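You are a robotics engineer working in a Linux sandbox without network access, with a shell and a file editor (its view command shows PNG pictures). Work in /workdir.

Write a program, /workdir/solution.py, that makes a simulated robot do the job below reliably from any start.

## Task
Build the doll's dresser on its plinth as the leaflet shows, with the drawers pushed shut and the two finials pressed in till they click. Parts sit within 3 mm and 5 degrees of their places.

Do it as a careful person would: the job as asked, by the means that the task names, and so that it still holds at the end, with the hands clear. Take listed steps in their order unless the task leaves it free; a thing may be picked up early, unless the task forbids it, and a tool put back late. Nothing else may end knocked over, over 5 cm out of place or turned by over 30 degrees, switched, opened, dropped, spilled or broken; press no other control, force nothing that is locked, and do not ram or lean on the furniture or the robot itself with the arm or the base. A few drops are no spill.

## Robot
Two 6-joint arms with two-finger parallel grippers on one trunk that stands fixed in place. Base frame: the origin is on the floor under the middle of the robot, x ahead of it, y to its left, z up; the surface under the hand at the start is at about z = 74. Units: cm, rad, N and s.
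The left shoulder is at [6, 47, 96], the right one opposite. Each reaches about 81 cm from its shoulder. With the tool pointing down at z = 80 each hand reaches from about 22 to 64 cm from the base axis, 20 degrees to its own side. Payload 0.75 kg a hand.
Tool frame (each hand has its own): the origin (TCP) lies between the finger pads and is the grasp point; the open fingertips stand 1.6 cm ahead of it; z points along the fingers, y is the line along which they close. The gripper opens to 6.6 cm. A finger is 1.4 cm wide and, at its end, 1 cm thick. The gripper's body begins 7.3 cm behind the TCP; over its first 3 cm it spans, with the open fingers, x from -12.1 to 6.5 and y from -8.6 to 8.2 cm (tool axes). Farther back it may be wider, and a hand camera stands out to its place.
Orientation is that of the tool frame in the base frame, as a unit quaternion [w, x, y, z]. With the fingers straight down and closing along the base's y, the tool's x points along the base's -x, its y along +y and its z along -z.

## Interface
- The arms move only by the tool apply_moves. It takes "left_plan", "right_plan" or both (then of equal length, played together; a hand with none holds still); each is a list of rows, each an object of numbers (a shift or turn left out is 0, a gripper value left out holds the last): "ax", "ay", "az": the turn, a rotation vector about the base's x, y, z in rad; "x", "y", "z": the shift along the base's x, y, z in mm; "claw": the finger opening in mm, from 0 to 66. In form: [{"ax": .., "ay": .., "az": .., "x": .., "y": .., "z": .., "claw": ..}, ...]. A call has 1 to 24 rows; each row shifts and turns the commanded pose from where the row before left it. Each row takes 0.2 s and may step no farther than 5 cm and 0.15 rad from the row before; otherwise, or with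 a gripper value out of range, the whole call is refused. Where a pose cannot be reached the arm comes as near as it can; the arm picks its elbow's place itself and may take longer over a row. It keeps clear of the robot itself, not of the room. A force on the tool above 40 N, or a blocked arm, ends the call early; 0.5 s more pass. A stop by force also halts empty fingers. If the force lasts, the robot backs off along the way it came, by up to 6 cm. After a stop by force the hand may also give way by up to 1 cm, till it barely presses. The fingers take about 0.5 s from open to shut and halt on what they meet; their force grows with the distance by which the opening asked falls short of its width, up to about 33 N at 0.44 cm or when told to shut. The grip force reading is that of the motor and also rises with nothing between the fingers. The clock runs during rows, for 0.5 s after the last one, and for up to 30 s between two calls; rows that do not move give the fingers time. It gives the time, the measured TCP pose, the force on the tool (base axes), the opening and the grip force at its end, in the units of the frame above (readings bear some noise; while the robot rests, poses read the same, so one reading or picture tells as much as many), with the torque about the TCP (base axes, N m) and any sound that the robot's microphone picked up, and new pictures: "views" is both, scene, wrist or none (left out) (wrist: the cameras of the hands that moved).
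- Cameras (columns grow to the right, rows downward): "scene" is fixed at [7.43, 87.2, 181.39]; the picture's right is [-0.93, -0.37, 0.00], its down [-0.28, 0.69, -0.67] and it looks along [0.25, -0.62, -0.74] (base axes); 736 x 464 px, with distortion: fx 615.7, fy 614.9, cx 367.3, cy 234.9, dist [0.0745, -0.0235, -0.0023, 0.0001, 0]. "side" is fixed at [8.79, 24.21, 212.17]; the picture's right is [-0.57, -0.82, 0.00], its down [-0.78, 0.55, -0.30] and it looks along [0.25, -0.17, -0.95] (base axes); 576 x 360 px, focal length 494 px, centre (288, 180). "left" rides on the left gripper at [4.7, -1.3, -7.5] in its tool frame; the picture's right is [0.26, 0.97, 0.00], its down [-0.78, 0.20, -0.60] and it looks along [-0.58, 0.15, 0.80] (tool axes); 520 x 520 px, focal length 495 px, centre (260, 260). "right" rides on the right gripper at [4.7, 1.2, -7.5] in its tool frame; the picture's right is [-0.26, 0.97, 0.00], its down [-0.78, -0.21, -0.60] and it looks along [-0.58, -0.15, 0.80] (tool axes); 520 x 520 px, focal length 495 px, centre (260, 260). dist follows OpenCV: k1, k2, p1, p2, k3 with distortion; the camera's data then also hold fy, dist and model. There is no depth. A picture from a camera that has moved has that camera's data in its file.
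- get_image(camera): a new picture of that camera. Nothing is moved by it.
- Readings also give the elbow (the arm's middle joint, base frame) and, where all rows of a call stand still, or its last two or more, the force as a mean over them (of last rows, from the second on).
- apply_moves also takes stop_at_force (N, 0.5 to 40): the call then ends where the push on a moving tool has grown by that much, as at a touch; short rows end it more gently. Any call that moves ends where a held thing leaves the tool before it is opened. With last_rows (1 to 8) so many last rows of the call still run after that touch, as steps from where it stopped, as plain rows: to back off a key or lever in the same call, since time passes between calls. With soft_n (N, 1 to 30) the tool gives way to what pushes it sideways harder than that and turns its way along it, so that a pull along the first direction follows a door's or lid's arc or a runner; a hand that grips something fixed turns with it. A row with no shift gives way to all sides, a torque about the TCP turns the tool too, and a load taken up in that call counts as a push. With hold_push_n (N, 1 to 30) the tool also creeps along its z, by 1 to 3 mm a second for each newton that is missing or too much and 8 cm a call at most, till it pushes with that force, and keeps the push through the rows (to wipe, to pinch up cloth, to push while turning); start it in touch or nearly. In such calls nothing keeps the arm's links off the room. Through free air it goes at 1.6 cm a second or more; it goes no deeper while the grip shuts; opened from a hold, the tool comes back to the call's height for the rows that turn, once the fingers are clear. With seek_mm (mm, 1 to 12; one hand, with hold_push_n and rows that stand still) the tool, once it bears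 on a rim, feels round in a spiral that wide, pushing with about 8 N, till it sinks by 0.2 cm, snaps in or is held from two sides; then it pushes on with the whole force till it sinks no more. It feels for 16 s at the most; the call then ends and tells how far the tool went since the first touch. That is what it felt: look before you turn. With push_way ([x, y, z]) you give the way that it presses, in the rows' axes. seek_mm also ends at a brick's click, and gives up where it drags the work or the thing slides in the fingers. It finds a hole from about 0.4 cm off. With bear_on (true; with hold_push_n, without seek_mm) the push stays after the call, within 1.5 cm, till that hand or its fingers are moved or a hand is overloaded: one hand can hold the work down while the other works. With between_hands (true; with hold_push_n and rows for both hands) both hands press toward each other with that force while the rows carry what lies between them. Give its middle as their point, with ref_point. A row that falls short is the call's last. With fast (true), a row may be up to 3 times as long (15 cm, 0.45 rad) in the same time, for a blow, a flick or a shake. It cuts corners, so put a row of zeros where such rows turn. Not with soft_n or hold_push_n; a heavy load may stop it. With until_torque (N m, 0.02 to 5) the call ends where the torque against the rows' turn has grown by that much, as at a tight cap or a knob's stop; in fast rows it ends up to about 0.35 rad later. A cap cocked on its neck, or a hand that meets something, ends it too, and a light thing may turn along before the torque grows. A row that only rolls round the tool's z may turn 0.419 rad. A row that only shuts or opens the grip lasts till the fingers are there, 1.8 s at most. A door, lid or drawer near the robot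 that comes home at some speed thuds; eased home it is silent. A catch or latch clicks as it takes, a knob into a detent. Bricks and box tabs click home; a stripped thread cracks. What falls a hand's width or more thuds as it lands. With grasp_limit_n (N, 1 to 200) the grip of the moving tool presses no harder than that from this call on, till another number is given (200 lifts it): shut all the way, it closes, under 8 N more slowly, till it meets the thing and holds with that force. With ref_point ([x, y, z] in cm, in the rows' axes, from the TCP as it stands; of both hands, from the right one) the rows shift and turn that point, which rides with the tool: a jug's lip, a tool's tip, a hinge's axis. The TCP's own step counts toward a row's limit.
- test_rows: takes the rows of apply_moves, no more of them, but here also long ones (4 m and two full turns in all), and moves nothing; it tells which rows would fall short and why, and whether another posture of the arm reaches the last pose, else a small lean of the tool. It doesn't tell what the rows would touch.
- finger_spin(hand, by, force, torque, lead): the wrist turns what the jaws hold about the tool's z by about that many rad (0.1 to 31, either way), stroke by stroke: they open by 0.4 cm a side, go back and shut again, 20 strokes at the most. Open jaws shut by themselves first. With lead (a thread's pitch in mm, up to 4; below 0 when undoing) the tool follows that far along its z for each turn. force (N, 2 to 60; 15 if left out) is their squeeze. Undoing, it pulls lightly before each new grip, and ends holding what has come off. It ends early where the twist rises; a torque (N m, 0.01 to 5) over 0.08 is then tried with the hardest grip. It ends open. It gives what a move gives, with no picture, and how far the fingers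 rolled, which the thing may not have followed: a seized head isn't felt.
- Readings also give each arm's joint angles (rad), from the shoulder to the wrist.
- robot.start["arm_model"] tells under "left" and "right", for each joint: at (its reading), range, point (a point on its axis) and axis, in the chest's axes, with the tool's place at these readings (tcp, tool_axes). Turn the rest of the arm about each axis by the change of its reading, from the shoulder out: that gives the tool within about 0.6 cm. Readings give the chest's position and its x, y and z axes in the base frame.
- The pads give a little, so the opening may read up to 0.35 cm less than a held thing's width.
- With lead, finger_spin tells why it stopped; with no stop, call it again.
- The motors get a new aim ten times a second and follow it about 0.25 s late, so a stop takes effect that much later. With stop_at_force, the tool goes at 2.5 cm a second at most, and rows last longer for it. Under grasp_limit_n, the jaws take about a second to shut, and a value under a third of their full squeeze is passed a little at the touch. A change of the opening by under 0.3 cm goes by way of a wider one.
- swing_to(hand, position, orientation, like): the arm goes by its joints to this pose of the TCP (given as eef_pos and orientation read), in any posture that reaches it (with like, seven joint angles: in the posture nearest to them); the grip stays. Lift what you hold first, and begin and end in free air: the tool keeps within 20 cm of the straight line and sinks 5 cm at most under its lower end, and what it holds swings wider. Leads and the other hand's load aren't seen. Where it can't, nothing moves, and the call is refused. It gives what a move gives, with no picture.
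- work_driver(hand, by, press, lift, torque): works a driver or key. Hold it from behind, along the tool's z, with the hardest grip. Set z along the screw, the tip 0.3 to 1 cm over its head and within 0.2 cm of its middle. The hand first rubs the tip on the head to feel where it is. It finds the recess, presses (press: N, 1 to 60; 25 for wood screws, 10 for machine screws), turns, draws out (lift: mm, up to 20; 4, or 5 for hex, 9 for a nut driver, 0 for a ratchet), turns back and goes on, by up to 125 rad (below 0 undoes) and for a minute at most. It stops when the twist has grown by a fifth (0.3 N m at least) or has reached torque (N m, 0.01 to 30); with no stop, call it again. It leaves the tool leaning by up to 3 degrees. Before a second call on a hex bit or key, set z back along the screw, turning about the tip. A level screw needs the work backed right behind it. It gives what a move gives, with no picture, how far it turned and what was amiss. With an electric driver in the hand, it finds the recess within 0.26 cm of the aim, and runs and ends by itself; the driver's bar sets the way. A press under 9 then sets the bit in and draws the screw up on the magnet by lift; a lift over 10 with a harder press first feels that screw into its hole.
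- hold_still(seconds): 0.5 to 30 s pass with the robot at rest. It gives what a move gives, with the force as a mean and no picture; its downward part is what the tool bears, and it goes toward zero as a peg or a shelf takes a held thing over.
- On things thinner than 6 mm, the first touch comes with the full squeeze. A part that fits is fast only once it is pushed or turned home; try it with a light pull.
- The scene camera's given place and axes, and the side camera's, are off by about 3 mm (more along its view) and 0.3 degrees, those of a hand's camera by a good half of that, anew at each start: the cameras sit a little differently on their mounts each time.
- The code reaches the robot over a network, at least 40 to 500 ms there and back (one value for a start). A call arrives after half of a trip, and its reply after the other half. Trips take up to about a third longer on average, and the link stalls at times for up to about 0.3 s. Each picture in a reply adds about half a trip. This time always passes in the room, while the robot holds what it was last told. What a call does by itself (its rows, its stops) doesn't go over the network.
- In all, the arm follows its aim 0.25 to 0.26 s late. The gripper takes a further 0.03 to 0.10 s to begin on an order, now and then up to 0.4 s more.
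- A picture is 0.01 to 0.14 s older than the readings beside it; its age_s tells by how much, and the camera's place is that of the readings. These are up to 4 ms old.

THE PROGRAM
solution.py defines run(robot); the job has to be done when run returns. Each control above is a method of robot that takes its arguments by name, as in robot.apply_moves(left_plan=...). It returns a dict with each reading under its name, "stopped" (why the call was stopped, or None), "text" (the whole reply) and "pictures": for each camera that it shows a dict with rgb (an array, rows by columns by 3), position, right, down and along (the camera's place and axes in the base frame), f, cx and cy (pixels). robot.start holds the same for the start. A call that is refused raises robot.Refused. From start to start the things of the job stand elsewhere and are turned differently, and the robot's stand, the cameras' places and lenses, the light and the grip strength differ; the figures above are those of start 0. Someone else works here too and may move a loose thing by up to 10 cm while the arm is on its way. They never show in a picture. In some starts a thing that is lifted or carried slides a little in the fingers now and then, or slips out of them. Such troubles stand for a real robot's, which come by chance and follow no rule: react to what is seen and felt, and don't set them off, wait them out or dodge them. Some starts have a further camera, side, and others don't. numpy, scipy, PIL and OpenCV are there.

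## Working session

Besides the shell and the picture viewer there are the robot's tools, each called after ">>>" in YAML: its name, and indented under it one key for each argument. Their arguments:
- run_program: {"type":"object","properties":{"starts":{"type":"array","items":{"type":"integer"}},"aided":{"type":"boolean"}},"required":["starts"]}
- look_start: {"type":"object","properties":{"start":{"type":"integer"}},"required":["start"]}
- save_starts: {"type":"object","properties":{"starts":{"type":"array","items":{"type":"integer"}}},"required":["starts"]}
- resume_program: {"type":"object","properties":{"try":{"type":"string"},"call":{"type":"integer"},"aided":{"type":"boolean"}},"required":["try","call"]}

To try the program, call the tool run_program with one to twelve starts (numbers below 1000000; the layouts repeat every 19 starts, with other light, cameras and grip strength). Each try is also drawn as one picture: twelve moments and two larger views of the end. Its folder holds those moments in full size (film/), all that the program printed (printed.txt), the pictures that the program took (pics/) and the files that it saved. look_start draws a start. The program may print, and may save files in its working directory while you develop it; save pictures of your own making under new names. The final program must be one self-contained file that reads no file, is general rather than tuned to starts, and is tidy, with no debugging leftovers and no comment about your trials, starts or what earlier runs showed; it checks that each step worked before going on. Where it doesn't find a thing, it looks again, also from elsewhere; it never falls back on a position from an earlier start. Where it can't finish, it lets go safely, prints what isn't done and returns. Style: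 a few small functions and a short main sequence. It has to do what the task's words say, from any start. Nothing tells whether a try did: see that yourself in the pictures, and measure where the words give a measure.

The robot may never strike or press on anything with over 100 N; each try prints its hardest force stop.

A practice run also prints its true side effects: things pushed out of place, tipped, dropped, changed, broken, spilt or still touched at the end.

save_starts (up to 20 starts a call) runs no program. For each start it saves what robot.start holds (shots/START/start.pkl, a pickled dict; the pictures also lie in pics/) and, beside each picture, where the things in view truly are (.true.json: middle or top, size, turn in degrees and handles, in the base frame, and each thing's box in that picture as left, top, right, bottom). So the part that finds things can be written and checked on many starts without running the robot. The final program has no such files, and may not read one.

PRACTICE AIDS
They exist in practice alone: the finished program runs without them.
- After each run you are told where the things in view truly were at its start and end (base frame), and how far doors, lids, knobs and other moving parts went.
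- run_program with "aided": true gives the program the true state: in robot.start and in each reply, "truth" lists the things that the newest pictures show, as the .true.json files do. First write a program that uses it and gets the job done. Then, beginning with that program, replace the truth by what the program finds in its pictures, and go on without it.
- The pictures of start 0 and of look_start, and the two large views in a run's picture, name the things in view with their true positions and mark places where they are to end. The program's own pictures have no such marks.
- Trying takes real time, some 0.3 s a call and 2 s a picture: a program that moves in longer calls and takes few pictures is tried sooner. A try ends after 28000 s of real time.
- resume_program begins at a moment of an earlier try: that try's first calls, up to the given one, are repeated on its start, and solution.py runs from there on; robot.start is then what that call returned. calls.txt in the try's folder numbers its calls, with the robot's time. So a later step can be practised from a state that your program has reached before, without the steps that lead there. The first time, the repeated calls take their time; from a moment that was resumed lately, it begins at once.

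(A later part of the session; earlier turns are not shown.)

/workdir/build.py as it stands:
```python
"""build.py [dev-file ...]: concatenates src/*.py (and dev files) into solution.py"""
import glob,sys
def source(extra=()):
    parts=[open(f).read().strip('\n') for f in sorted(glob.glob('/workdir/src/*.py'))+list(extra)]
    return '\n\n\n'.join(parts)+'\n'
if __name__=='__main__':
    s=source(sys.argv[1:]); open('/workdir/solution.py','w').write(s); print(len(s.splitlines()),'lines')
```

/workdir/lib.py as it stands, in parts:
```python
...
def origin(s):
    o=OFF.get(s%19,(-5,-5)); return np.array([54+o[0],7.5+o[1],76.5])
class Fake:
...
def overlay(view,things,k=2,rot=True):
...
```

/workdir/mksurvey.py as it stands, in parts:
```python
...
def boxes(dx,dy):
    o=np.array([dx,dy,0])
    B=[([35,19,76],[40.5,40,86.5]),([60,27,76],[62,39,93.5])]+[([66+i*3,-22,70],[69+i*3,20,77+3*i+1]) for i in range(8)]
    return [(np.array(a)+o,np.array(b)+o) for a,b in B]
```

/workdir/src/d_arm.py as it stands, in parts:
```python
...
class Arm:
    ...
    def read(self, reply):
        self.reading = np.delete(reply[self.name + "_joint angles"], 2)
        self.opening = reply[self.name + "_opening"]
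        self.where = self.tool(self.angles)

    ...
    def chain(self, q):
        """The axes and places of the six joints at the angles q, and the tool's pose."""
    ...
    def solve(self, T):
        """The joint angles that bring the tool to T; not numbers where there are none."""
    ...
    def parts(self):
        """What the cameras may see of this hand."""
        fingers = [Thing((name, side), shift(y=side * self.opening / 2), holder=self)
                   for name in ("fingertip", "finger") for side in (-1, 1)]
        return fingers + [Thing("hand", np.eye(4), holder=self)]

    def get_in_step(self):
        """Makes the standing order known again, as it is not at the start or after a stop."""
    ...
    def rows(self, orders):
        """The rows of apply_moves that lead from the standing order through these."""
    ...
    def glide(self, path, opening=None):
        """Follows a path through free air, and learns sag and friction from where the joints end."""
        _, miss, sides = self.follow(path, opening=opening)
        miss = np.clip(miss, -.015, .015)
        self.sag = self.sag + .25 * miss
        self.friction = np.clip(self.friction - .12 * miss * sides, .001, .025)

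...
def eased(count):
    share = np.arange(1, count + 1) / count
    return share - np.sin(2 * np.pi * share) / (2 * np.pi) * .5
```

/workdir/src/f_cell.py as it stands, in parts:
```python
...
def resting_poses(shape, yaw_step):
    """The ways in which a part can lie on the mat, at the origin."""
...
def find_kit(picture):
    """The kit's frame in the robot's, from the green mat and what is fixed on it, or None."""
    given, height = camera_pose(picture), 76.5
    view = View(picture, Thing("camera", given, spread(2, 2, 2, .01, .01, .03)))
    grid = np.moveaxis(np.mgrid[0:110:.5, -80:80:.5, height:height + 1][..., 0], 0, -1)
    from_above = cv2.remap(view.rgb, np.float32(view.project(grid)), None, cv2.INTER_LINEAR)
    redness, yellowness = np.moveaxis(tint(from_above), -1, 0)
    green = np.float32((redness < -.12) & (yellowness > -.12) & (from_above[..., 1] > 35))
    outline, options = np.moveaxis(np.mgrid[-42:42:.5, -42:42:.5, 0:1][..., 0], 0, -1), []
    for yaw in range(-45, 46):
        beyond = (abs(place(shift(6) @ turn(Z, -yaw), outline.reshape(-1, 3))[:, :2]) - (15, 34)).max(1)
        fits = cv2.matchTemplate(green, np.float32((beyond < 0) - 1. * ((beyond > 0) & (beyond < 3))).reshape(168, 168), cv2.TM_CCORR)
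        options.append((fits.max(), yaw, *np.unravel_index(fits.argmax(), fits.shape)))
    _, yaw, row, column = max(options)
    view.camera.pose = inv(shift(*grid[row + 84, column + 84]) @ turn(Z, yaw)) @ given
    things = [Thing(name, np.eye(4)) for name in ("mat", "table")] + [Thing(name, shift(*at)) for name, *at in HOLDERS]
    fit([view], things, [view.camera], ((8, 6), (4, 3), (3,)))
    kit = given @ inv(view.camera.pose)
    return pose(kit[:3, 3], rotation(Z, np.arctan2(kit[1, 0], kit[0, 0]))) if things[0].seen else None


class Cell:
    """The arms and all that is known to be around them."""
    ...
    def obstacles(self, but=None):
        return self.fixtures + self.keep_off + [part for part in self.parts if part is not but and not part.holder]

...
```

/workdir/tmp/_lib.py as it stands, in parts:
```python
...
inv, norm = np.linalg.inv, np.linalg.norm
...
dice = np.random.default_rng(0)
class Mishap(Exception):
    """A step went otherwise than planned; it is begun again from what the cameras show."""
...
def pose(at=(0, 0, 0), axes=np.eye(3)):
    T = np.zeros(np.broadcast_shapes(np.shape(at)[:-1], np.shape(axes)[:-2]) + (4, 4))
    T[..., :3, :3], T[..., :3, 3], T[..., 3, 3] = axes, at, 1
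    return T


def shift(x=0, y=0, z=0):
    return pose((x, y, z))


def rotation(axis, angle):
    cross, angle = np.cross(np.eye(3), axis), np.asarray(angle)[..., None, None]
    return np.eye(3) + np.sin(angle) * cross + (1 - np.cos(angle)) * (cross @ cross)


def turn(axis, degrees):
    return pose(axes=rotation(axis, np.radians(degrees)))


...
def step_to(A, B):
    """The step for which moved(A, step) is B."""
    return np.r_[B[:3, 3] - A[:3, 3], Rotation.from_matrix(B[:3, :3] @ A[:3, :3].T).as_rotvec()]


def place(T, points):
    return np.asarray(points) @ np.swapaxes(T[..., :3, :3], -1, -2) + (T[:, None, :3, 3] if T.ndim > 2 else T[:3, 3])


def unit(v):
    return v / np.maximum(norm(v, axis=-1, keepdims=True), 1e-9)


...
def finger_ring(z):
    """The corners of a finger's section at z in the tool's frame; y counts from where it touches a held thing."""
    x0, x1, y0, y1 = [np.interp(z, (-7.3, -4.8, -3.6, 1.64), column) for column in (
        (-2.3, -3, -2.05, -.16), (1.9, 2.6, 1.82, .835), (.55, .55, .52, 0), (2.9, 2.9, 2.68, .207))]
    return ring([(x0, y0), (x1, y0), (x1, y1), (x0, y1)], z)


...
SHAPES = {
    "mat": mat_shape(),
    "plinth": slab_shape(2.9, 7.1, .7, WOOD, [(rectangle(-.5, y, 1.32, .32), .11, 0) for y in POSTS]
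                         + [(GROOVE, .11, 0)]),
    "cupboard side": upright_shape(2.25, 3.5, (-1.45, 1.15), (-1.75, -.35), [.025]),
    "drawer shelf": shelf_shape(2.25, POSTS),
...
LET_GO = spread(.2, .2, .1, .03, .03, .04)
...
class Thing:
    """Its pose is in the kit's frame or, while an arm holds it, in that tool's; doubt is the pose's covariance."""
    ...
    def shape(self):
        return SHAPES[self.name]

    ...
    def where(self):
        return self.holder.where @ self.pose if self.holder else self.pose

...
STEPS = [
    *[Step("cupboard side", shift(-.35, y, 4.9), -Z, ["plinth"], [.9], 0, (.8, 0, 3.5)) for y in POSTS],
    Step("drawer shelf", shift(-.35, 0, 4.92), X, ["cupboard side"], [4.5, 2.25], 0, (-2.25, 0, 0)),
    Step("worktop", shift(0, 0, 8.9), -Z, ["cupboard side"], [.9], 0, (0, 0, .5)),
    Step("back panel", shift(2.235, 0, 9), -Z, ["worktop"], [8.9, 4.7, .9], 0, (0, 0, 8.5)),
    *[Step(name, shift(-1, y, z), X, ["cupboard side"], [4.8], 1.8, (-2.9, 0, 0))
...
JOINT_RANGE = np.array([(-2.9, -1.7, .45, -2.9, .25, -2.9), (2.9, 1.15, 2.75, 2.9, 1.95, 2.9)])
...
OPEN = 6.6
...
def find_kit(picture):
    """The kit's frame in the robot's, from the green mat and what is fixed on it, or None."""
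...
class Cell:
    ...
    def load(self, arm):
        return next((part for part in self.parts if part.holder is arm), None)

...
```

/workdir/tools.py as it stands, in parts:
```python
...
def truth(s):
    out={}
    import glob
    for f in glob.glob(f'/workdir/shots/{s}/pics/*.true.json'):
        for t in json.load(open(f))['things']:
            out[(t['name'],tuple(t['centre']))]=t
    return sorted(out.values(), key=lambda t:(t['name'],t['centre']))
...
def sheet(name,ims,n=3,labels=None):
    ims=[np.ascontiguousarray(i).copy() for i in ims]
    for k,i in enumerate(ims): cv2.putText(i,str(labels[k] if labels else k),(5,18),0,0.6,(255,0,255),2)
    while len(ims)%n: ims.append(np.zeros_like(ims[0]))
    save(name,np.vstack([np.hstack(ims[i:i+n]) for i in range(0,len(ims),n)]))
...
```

```bash
cd /workdir; cat > tmp/t1.py <<'E'
import sys; sys.path.insert(0,'/workdir')
from lib import *
import lib
f0=lib.fit; ims=[]
def fit2(views,things,free,*a,**k):
    b=overlay(views[0],things,1,False); r=f0(views,things,free,*a,**k); print([(t.edges_in_view,t.edges_found) for t in things[:3]]); ims.append(b); ims.append(overlay(views[0],things,1,False)); return r
lib.fit=fit2
for s in (12,1): find_kit(load(s)['pictures']['scene'])
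sheet('a',ims,2)
E
python3 tmp/t1.py
```

```text
[(np.float64(227.0), np.float64(102.0)), (np.float64(0.0), np.float64(0.0)), (np.float64(26.0), np.float64(25.0))]
[(np.float64(408.0), np.float64(299.0)), (np.float64(0.0), np.float64(0.0)), (np.float64(37.0), np.float64(36.0))]
```

View /workdir/tmp/a.png

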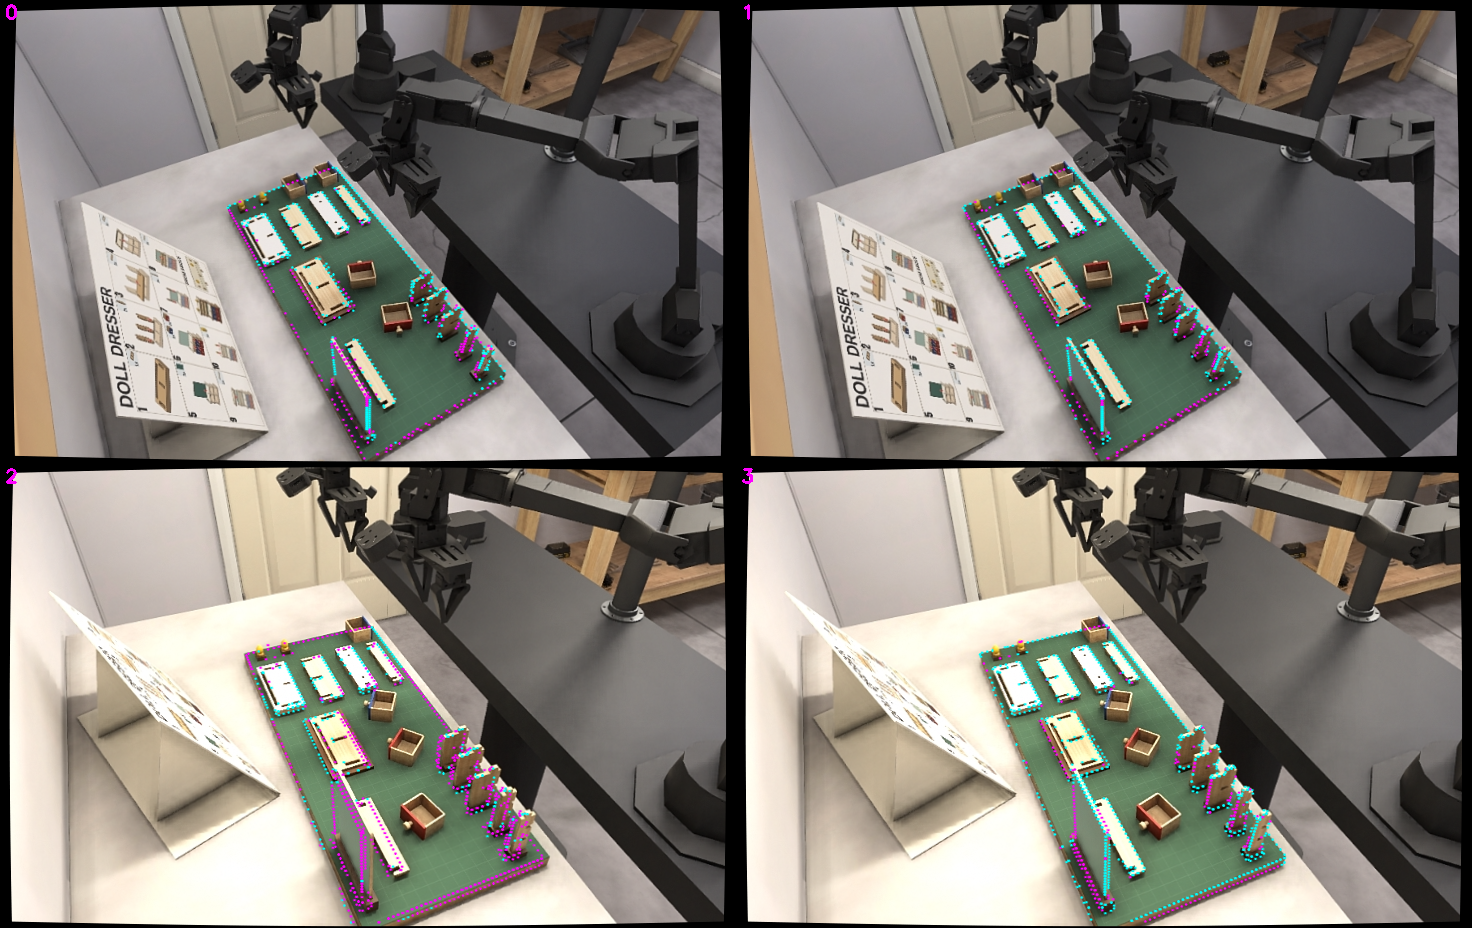

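```bash
cd /workdir; python3 - <<'E'
s=open('src/f_cell.py').read()
s=s.replace('''    return pose(kit[:3, 3], rotation(Z, np.arctan2(kit[1, 0], kit[0, 0]))) if things[0].seen else None
''','''    if sum(thing.edges_found - .4 * thing.edges_in_view for thing in things) > 0:
        return pose(kit[:3, 3], rotation(Z, np.arctan2(kit[1, 0], kit[0, 0])))
''')
open('src/f_cell.py','w').write(s)
E
cat > src/g_room.py <<'E'

# ---------------------------------------------------------------- keeping clear

BODY_BALLS = np.array([*[(-.4, y, -8.6, 2.9) for y in (-6, -3, 0, 3, 6)], (-9, 0, -11.3, 4), (-5, 0, -11.5, 2.6),
                       (-1, 0, -12, 3.8), (0, 0, -16, 3.8), (0, 0, -20, 4)])
FINGER_BALLS = np.array([(.3, .25, 1, .8), (.15, .85, -.7, 1.3), (-.1, 1.5, -3.1, 2.2), (-.2, 1.7, -5.6, 2.7)])
FINGER_POINTS = np.vstack([np.linspace(*finger_ring(z)[pair], 3 + 2 * (z < 0)) for pair in ([0, 1], [2, 3])
                           for z in (1.64, 1.25, .8, .3, -.2, -.75, -1.3, -1.9, -2.5, -3.2, -4, -4.8)])


def on_both_fingers(rows, opening):
    """Points or balls of one finger, for both fingers at each opening."""
    half = np.asarray(opening, float)[..., None, None] / 2 * np.eye(rows.shape[1])[1]
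    return np.concatenate([rows + half, (rows + half) * (1, -1, 1, 1)[:rows.shape[1]]], -2)


def hand_balls(arm, T, opening, fingers=FINGER_BALLS):
    """The middles and radii of balls that cover the hand at each tool pose."""
    body = np.vstack([BODY_BALLS, (5.3, 1.4 * arm.sign, -8.2, 1.5)])
    balls = np.concatenate([np.broadcast_to(body, (len(T), *body.shape)),
                            on_both_fingers(fingers, np.broadcast_to(opening, len(T)))], 1)
    return place(T, balls[..., :3]), balls[0, :, 3]


def link_balls(places):
    shoulder, elbow, wrist = places[:, 1], places[:, 2], places[:, 4]
    balls = [shoulder + k * (elbow - shoulder) for k in (.35, .55, .8, 1)] + [elbow + k * (wrist - elbow) for k in np.arange(1, 7) / 7]
    return np.stack(balls, 1), np.array([6] * 4 + [4.5] * 6)


def arm_balls(arm, q, opening, **fingers):
    _, places, T = arm.chain(np.reshape(q, (-1, 6)))
    (hand, hand_radii), (links, link_radii) = hand_balls(arm, T, opening, **fingers), link_balls(places)
    return np.concatenate([hand, links], 1), np.r_[hand_radii, link_radii]


def ball_gaps(first, second):
    """The gap between each set of balls of the first and each of the second."""
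    (a, a_radii), (b, b_radii) = first, second
    flat_a, flat_b = np.float32(a.reshape(-1, 3)), np.float32(b.reshape(-1, 3))
    squares = np.square(flat_a).sum(1)[:, None] + np.square(flat_b).sum(1) - 2 * flat_a @ flat_b.T
    distances = np.sqrt(np.maximum(squares, 0)).reshape(*a.shape[:2], *b.shape[:2])
    return ((distances - np.float32(b_radii)).min(3) - a_radii[:, None]).min(1)


def room(points, radii, things, far=3):
    """For each set of balls, the gap to the nearest of the things' boxes."""
    radii, flat = np.broadcast_to(radii, points.shape[:2]).ravel(), np.float32(points.reshape(-1, 3))
    gaps, axes = np.full(len(flat), float(far)), flat.T.copy()
    for thing in things:
        corners, near = place(thing.where, thing.shape.starts), np.arange(len(flat))
        for axis in (2, 1, 0):
            near = near[abs(axes[axis, near] - (corners[:, axis].max() + corners[:, axis].min()) / 2)
                        < np.ptp(corners[:, axis]) / 2 + far + radii[near]]
        local = place(inv(thing.where), flat[near]).T.copy()
        for box in thing.shape.boxes if len(near) else ():
            out = abs(local - box.mean(1)[:, None]) - np.diff(box) / 2
            distance = np.sqrt(np.square(np.maximum(out, 0)).sum(0)) + np.minimum(out.max(0), 0)
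            gaps[near] = np.minimum(gaps[near], distance - radii[near])
    return gaps.reshape(points.shape[:2]).min(1)


FINE_FINGERS = np.vstack([np.c_[FINGER_POINTS, np.zeros(len(FINGER_POINTS))], FINGER_BALLS[-1:]])


def room_for_arm(arm, q, opening, things):
    """The gap between the arm and the things, or the arm's own links, at each posture."""
    if not len(q):
        return np.zeros(0)
    points, radii = arm_balls(arm, q, opening, fingers=FINE_FINGERS)
    hand, links = points[:, :len(BODY_BALLS) + 1], points[:, -10:-3]
    own = norm(hand[:, :, None] - links[:, None], axis=3) - radii[:hand.shape[1], None] - radii[-10:-3]
    return np.minimum(room(points, radii, things), own.min((1, 2)) + 1)


def strain(q):
    """What a posture costs for being near the joints' limits."""
    margin = np.minimum(q - JOINT_RANGE[0], JOINT_RANGE[1] - q)
    return np.nan_to_num(8 * np.square(np.maximum(.35 - margin, 0)).sum(-1), nan=np.inf)


def tightness(gap, least=.03, enough=.6):
    return np.where(gap < least, np.inf, 2 * np.square(np.maximum(1 - gap / enough, 0)))


def way_through(cell, arm, goal, opening):
    """Joint waypoints from where the arm is to goal that keep clear of everything, or None."""
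    load, other = cell.load(arm), cell.other(arm)
    things = cell.obstacles() + [part for part in cell.parts if part.holder is other]
    in_the_way = arm_balls(other, other.angles, other.opening)

    def gaps(q):
        found = np.minimum(room_for_arm(arm, q, opening, things), ball_gaps(arm_balls(arm, q, opening), in_the_way)[:, 0] - .7)
        return np.minimum(found, room(place(arm.tool(q) @ load.pose, load.shape.points), 0, things)) if load else found

    ends = np.array([arm.angles, goal])
    end_gaps, end_places = np.minimum(gaps(ends), 2), arm.tool(ends)[:, :3, 3]

    def clear(q):
        from_ends = norm(arm.tool(q)[:, None, :3, 3] - end_places, axis=2)
        return gaps(q) > np.minimum((end_gaps - .25 + .2 * from_ends).min(1), 2)

    def sweep(a, b):
        return abs(a - b) @ (55, 55, 40, 15, 20, 8)

    lifts = [shift(-back, 0, up) for back in (0, 4, 10) for up in (0, 3, 7, 13, 20)][1:]
    near = [arm.solve(np.array([lift @ T for lift in lifts] + [T @ shift(z=-k) for k in (3, 7)])) for T in arm.tool(ends)]
    anywhere = ends[0] + dice.random((80, 1)) * (ends[1] - ends[0]) + dice.normal((0, -.25, .1, 0, 0, 0), .25, (80, 6))
    nodes = np.vstack(near + [anywhere])
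    nodes = nodes[np.isfinite(strain(nodes))]
    nodes = np.vstack([ends, nodes[clear(nodes)]])
    lengths, checked = sweep(nodes[:, None], nodes) + 6, set()
    for _ in range(150):
        before = dijkstra(lengths, indices=1, return_predecessors=True)[1]
        if before[0] < 0:
            break
        route = [0]
        while route[-1] != 1:
            route.append(before[route[-1]])
        for a, b in set(zip(route, route[1:])) - checked:
            if not clear(np.linspace(nodes[a], nodes[b], int(lengths[a, b] / 1.3))).all():
                lengths[a, b] = lengths[b, a] = 0
                break
            checked.add((a, b))
        else:
            return nodes[route]


def travel(cell, arm, goal, opening=None):
    """Takes an arm through free air to the joint angles goal; the other one steps aside if need be."""
    if not np.isfinite(goal).all():
        raise Mishap(f"out of the {arm.name} arm's reach")
    arm.get_in_step()
    other, width = cell.other(arm), max(arm.opening, opening or 0)
    waypoints = way_through(cell, arm, goal, width)
    if waypoints is None and not cell.load(other) and norm(other.angles - RESTING) > .3:
        travel(cell, other, RESTING)
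        waypoints = way_through(cell, arm, goal, width)
    if waypoints is None:
        raise Mishap(f"no free way for the {arm.name} arm")
    pace, path = (2.2, .09) if cell.load(arm) else (3.5, .12), []
    for a, b in zip(waypoints, waypoints[1:]):
        poses = arm.tool(np.linspace(a, b, 9))
        length = sum(abs(step_to(A, B)) for A, B in zip(poses, poses[1:]))
        count = int(1.4 * max(norm(length[:3]) / pace[0], norm(length[3:]) / pace[1], abs(b - a).max() / .2)) + 2
        path += [a + share * (b - a) for share in eased(count)] + [b]
    arm.glide(path, opening)


RESTING = np.array([.3, -.35, 1.9, 0, 1.5, .3])


def viewpoint(cell, arm, target, distances, beside=None, from_side=unit(np.array([-1, -.4, .6]))):
    """Joint angles from which the arm's camera sees target past the balls beside, preferably from from_side."""
    choices = np.array(list(itertools.product(range(0, 360, 15), range(10, 90, 12), range(0, 360, 45), distances)))
    bearing, rise, roll, distance = choices.T
    cameras = shift(*target) @ turn(Z, bearing) @ turn(Y, 90 + rise) @ turn(Z, roll) @ pose(-distance[:, None] * Z)
    q = arm.solve(cameras @ inv(arm.camera.pose))
    cost = strain(q) + distance / 8 + 2 * norm(cameras[:, :3, 2] + from_side, axis=1) + .3 * abs(np.nan_to_num(q) - arm.angles).sum(1)
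    best = np.argsort(cost)[:400]
    best = best[np.isfinite(cost[best])]
    cost = cost[best] + tightness(room_for_arm(arm, q[best], OPEN, cell.obstacles()), 2, 3)
    if beside and len(best):
        cost += tightness(ball_gaps(arm_balls(arm, q[best], OPEN), beside).min(1), 2.5, 6)
        marks = target + 2.5 * np.vstack([0 * Z, np.eye(3), -np.eye(3), 2 * Y, -2 * Y])
        rays = marks[:, None] + np.linspace(.05, .9, 12)[:, None] * (cameras[best, None, None, :3, 3] - marks[:, None])
        blocked = ball_gaps((rays.reshape(-1, 12, 3), np.zeros(12)), (beside[0][:1], beside[1])) < 0
        cost += 4 * blocked.reshape(len(best), -1).mean(1)
    if not np.isfinite(cost).any():
        raise Mishap(f"no view for the {arm.name} camera")
    return q[best[cost.argmin()]]

E
cat > src/h_plan.py <<'E'

# ---------------------------------------------------------------- choosing grips

# Where a part may be pinched: the axis of closing, the width, the places, and what such a grip costs.
PINCHES = {
    "cupboard side": [(Y, .6, itertools.product((-1.4, 0, 1.2), [0], (-2, -1, 1.3, 2.6)), 0),
                      (X, 4.5, itertools.product([0], (-.3, 0, .3), (-1.5, 1.5)), 2)],
    "rack side": [(Y, .6, itertools.product((-.4, .4), [0], (-2.5, .15, 2.6, 3.3)), 0),
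                  (X, 2.4, itertools.product([0], (-.3, 0, .3), (-2.5, .15, 2.8)), 2)],
    "drawer shelf": [(X, 4.5, itertools.product([0], (-4.5, -3, -1.5, 1.5, 3, 4.5), (-.3, 0, .3)), 0)],
    "worktop": [(X, 5.8, itertools.product([0], range(-6, 7, 2), (-.15, .15)), 0)],
    "cornice": [(X, 3.7, itertools.product([0], range(-6, 7, 2), (-.15, .15)), 0)],
    "plate shelf": [(X, 2.4, itertools.product([0], (-5, 0, 5), (-.3, 0, .3)), 0),
                    (Z, .6, itertools.product([-.1], (-3, -1.5, 0, 1.5, 3), [0]), 0)],
    "back panel": [(X, .5, [*itertools.product([0], (-3.5, 0, 3.5), (-6.5, 6.5)), *itertools.product([0], (-3.5, 3.5), (-3, 3))], 0)],
    "red drawer": [(Y, 5.5, itertools.product((-1.2, -.6, .6), [0], (-.3, .5)), 0),
                   (X, 4.5, itertools.product([.65], (-1.9, 1.9), (-.3, .5)), .5)],
    "finial": [(Y, 1.4, [(0, 0, .45)], 0)],
}
PINCHES = {name: [(axis, width, list(spots), cost) for axis, width, spots, cost in ways] for name, ways in PINCHES.items()}
PINCHES["blue drawer"] = PINCHES["red drawer"]
PAD = np.array([.33, 0, 1.2])
BACK_OFF, PUT_DOWN_COST, HANDOVER_COST = 3.5, 3, 3

Grips = collections.namedtuple("Grips", "tool width cost")
Berth = collections.namedtuple("Berth", "pose way length")
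Leg = collections.namedtuple("Leg", "arm tool width")


def clear_of(width):
    return np.minimum(width + 1.4, OPEN)


@functools.cache
def grips_for(name):
    """The tool's poses in the part's frame at which the fingers can pinch it."""
    found = []
    for axis, width, spots, cost in PINCHES[name]:
        for spot, side, angle in itertools.product(spots, (1, -1), np.radians(range(0, 360, 10))):
            along = rotation(axis, angle) @ np.roll(axis, 1)
            T = pose(spot, np.c_[np.cross(side * axis, along), side * axis, along]) @ shift(*-PAD)
            found.append((T, width, cost + .06 * norm(spot)))
    tool, width, cost = map(np.array, zip(*found))
    depth = ((tool[:, None, :3, 3] - SHAPES[name].points) * tool[:, None, :3, 2]).sum(2)
    within = abs(place(inv(tool), SHAPES[name].points)[..., 0]) < 2
    fine = np.where(within, depth, 0).max(1) < 4.5
    return Grips(tool[fine], width[fine], (cost + .1 * np.maximum(np.where(within, depth, 0).max(1), 0))[fine])


def berth_costs(arm, name, berth, grips, things=None, among=True):
    """What each grip costs for taking a part from a berth or bringing it there; without things, by reach alone."""
    cost, tried = np.full(len(grips.tool), np.inf), np.flatnonzero(np.broadcast_to(among, len(grips.tool)))
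    tried = tried[np.isfinite(strain(arm.solve(berth.pose @ grips.tool[tried])))]
    at, width = berth.pose @ grips.tool[tried], grips.width[tried]
    visits = [(at @ shift(z=-BACK_OFF), OPEN + 0 * width), (at @ shift(z=-1.5), clear_of(width)), (at, clear_of(width))]
    visits += [(shift(*-berth.way * berth.length * share) @ at, width) for share in (.3, .6, 1)]
    q = arm.solve(np.array([T for T, _ in visits]))
    looking_up = np.maximum((at @ arm.camera.pose)[:, 2, 2] + .4, 0)
    cost[tried] = strain(q).max(0) + looking_up + np.where(np.ptp(np.nan_to_num(q), axis=0).max(1) < 1.5, 0, np.inf)
    for k in (2, 0, 5, 1, 3, 4) if things else ():
        left = np.isfinite(cost[tried])
        gaps = room_for_arm(arm, q[k, left], visits[k][1][left], things + [Thing(name, berth.pose)] * (k < 3))
        cost[tried[left]] += tightness(gaps) / 3
    return cost


def free_berths(cell, part):
    """Places on the mat, in the reach of both arms, where the part could be laid down."""
    spots = np.array([(x, y, 1) for x in range(-17, -5) for y in range(-26, 26)], float)
    things, berths = cell.obstacles(but=part), []
    raised = [Thing("mat", shift(z=0))] + things[2:]
    space = room(spots[:, None] + 6 * Z * 0, 0, things[2:], 9)
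    holders = SHAPES["mat"].boxes[1:]
    space = np.minimum(space, norm(np.maximum(abs(spots[:, None] - holders.mean(2)) - np.ptp(holders, axis=2) / 2, 0), axis=2).min(1))
    distance = np.max([norm(spots - arm.base[:3, 3], axis=1) for arm in cell.arms], 0)
    merit = np.minimum(space, 7) - .15 * distance
    for _ in range(3):
        spot = spots[merit.argmax()]
        merit[norm(spots - spot, axis=1) < 6] = -np.inf
        for T in resting_poses(part.shape, 30):
            T = shift(*spot[:2]) @ T
            points = place(T, part.shape.points)
            if points[:, 0].min() > -20 and room(np.maximum(points, (-np.inf, -np.inf, .6))[None], 0, things)[0] > .5:
                berths.append(Berth(T, -Z, 2.5))
    return berths


def handover_costs(giver, taker, grips, given, taken):
    """What it costs for the two hands to hold the part at once, for each pair of grips."""
    balls = [hand_balls(arm, grips.tool[which], clear_of(grips.width[which])) for arm, which in ((giver, given), (taker, taken))]
    facing = grips.tool[given, :3, 2] @ grips.tool[taken, :3, 2].T
    return HANDOVER_COST + tightness(ball_gaps(*balls), 1.2, 3.5) + np.where(facing < .5, abs(facing + .2), np.inf)


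def one_more_leg(cell, part, grips, to_go, so_far, berths):
    """The cost to the goal of each arm and grip, if the part is regripped once more, and how that is done."""
    costs = {arm: np.full(len(grips.tool), np.inf) for arm in cell.arms}
    how = {arm: np.full(len(grips.tool), None) for arm in cell.arms}

    def offer(arm, cost, ways):
        for index in np.flatnonzero(cost + grips.cost < costs[arm]):
            costs[arm][index], how[arm][index] = cost[index] + grips.cost[index], ways(index)

    for giver in cell.arms:
        taker, given = cell.other(giver), np.flatnonzero(np.isfinite(so_far[giver]))
        taken = np.argsort(to_go[taker])[:min(400, np.isfinite(to_go[taker]).sum())]
        if len(given) and len(taken):
            pairs = np.full((len(grips.tool), len(taken)), np.inf)
            for some in np.array_split(given, len(given) // 100 + 1):
                pairs[some] = handover_costs(giver, taker, grips, some, taken) + to_go[taker][taken]
            best = taken[pairs.argmin(1)]
            offer(giver, pairs.min(1), lambda index: Leg(taker, grips.tool[best[index]], grips.width[best[index]]))

    def by_way_of(berth, things):
        downward = (berth.pose @ grips.tool)[:, 2, 2] < -.3
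        onward = min((berth_costs(arm, part.name, berth, grips, things, downward & np.isfinite(to_go[arm])) + to_go[arm]).min()
                     for arm in cell.arms)
        return {arm: PUT_DOWN_COST + onward + berth_costs(
            arm, part.name, berth, grips, things, downward & np.isfinite(so_far[arm] + onward)) for arm in cell.arms}

    hopes = [min((cost + so_far[arm]).min() for arm, cost in by_way_of(berth, None).items()) for berth in berths]
    for k in np.argsort(hopes)[:min(12, np.isfinite(hopes).sum())]:
        for arm, cost in by_way_of(berths[k], cell.obstacles(but=part)).items():
            offer(arm, cost, lambda index: berths[k])
    return costs, how


def way_out(part, step):
    """The berth in which a part lies: it comes out of the dresser as it went in, and else upward."""
    offset = part.where[:3, 3] - step.goal[:3, 3]
    if norm(np.cross(offset, step.way)) < .8 and -offset @ step.way < step.gates[0]:
        return Berth(part.where, step.way, step.gates[0] + 1 + offset @ step.way)
    return Berth(part.where, -Z, max(2.2, 3.5 - place(part.where, part.shape.starts)[:, 2].min()))


def plan(cell, part, step, shunned=()):
    """The cost of bringing a part to its goal, the grip to begin with, and what to do with it:
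    a Leg to hand it over to, a Berth to lay it in, or None to fit it in."""
    grips, things = grips_for(part.name), cell.obstacles(but=part)
    if part.holder:
        grips = Grips(*[np.concatenate([column, [now]]) for column, now in zip(grips, (inv(part.pose), part.width, 0))])
        so_far = {arm: np.r_[np.full(len(grips.tool) - 1, np.inf), 0 if arm is part.holder else np.inf] for arm in cell.arms}
    else:
        so_far = {arm: berth_costs(arm, part.name, way_out(part, step), grips, things) for arm in cell.arms}
    goal = Berth(shift(*-step.way * step.short) @ step.goal, step.way, step.gates[0] + 1.2 - step.short)
    off_line = norm(np.cross(place(grips.tool, PAD[None])[:, 0], step.way), axis=1)
    to_go = {arm: berth_costs(arm, part.name, goal, grips, things) + grips.cost + .2 * off_line for arm in cell.arms}
    how, options = {arm: np.full(len(grips.tool), None) for arm in cell.arms}, []
    for legs in (1, 2, 3):
        for arm in cell.arms:
            total = so_far[arm] + to_go[arm]
            options.append((total.min(), Leg(arm, grips.tool[total.argmin()], grips.width[total.argmin()]), how[arm][total.argmin()]))
        best = min(options, key=lambda option: option[0])
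        if best[0] < 3.5 * legs + 1 or legs == 3:
            return best
        if legs == 1:
            berths, direct = free_berths(cell, part), to_go
            to_go, how = one_more_leg(cell, part, grips, direct, so_far, berths)
        else:
            anyhow = {arm: np.zeros(len(grips.tool)) for arm in cell.arms}
            to_go, how = one_more_leg(cell, part, grips, one_more_leg(cell, part, grips, direct, anyhow, berths)[0], so_far, berths)

E
cat > tmp/t2.py <<'E'
import sys; sys.path.insert(0,'/workdir')
from lib import *
def mkcell(s):
    c=Cell(Fake(load(s)),shift(*origin(s)))
    for t in truth(s):
        if 'doll' in t['name']: c.parts.append(Thing(t['name'].replace('doll ',''),shift(*(np.array(t['centre'])-origin(s)))@turn(Z,t['yaw']+90),LET_GO))
    c.lost=[]; return c
def desc(P,leg):
    T=P@leg.tool; z=T[:3,2]; sp=place(leg.tool,PAD)
    return f"{leg.arm.name[0].upper()}[w{leg.width} at {sp.round(1)} z{leg.tool[:3,2].round(1)} cam{leg.tool[:3,0].round(1)}]"
def sim(s,verbose=True):
    c=mkcell(s)
    for step in STEPS:
        t=time.time()
        opts=[(plan(c,p,step),p) for p in c.parts if p.name==step.name and p.goal is None][:1]
        (cost,leg,nxt),p=min(opts,key=lambda o:o[0][0]); out=f'{s} {step.name:14s} {cost:.1f} '
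        for _ in range(4):
            if not np.isfinite(cost): out+=' FAIL'; break
            out+=desc(p.where,leg)
            if nxt is None: break
            if isinstance(nxt,Leg):
                out+=' >hand> '; p.holder=nxt.arm; p.pose=inv(nxt.tool); p.width=nxt.width
            else:
                out+=f' >down {nxt.pose[:3,3].round(0)} yaw {np.degrees(np.arctan2(nxt.pose[1,0],nxt.pose[0,0])):.0f} up{nxt.pose[2,:3].round(0)}> '; p.holder=None; p.pose=nxt.pose
            cost,leg,nxt=plan(c,p,step)
        p.holder=None; p.pose=p.goal=step.goal
        print(out,f'({time.time()-t:.0f}s)',flush=True)
if __name__=='__main__':
    for s in map(int,sys.argv[1:]): sim(s)
E
export OMP_NUM_THREADS=1; python3 tmp/t2.py 0
```

```text
0 cupboard side  0.5 L[w0.6 at [0.  0.  2.6] z[ 0.6  0.  -0.8] cam[0.8 0.  0.6]] (3s)
0 cupboard side  0.3 L[w0.6 at [0.  0.  2.6] z[ 0.6  0.  -0.8] cam[0.8 0.  0.6]] (1s)
0 cupboard side  0.2 L[w0.6 at [0.  0.  2.6] z[ 0.2  0.  -1. ] cam[1.  0.  0.2]] (0s)
0 drawer shelf   5.6 R[w4.5 at [ 0.  -4.5  0.3] z[ 0.   0.2 -1. ] cam[0.  1.  0.2]] >down [-17.   2.   0.] yaw 0 up[0. 0. 1.]> L[w4.5 at [0.  1.5 0.3] z[ 0.  -0.2 -1. ] cam[ 0.  -1.   0.2]] (1s)
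0 worktop        3.2 R[w5.8 at [ 0.  -4.   0.2] z[ 0.   0.8 -0.6] cam[0.  0.6 0.8]] (0s)
0 back panel     1.0 L[w0.5 at [0.  0.  6.5] z[ 0.  -0.8 -0.6] cam[ 0.  -0.6  0.8]] (0s)
0 red drawer     0.3 L[w5.5 at [-1.2  0.   0.5] z[ 0.3  0.  -0.9] cam[0.9 0.  0.3]] (1s)
0 red drawer     0.2 L[w5.5 at [-1.2  0.   0.5] z[ 0.6  0.  -0.8] cam[0.8 0.  0.6]] (0s)
0 blue drawer    1.9 R[w5.5 at [-1.2  0.   0.5] z[ 0.8  0.  -0.6] cam[-0.6  0.  -0.8]] (1s)
0 blue drawer    3.3 R[w5.5 at [0.6 0.  0.5] z[-0.3  0.  -0.9] cam[-0.9  0.   0.3]] >down [-17.  -4.   2.] yaw -90 up[0. 0. 1.]> L[w5.5 at [-1.2  0.   0.5] z[ 0.3  0.  -0.9] cam[0.9 0.  0.3]] (4s)
0 rack side      1.3 L[w0.6 at [-0.4  0.   2.6] z[ 0.6  0.  -0.8] cam[0.8 0.  0.6]] (1s)
0 rack side      0.5 L[w0.6 at [-0.4  0.   3.3] z[ 0.3  0.  -0.9] cam[-0.9  0.  -0.3]] (0s)
0 plate shelf    inf  FAIL (2s)
0 plate shelf    4.3 L[w2.4 at [0.  5.  0.3] z[ 0.  -0.5 -0.9] cam[ 0.   0.9 -0.5]] >hand> R[w0.6 at [-0.1  0.   0. ] z[0.9 0.3 0. ] cam[-0.3  0.9  0. ]] (1s)
0 cornice        0.8 L[w3.7 at [0.  0.  0.2] z[ 0.  -0.6 -0.8] cam[ 0.  -0.8  0.6]] (1s)
0 finial         4.6 R[w1.4 at [0.  0.  0.5] z[ 0.9  0.  -0.5] cam[-0.5  0.  -0.9]] >down [-17.  -1.   1.] yaw -150 up[-1.  0.  0.]> L[w1.4 at [0.  0.  0.4] z[ 0.9  0.  -0.3] cam[0.3 0.  0.9]] (4s)
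0 finial         4.5 R[w1.4 at [0.  0.  0.5] z[ 0.9  0.  -0.5] cam[-0.5  0.  -0.9]] >down [-17.  -1.   1.] yaw -150 up[-1.  0.  0.]> L[w1.4 at [0.  0.  0.4] z[ 0.9  0.  -0.3] cam[0.3 0.  0.9]] (2s)
```

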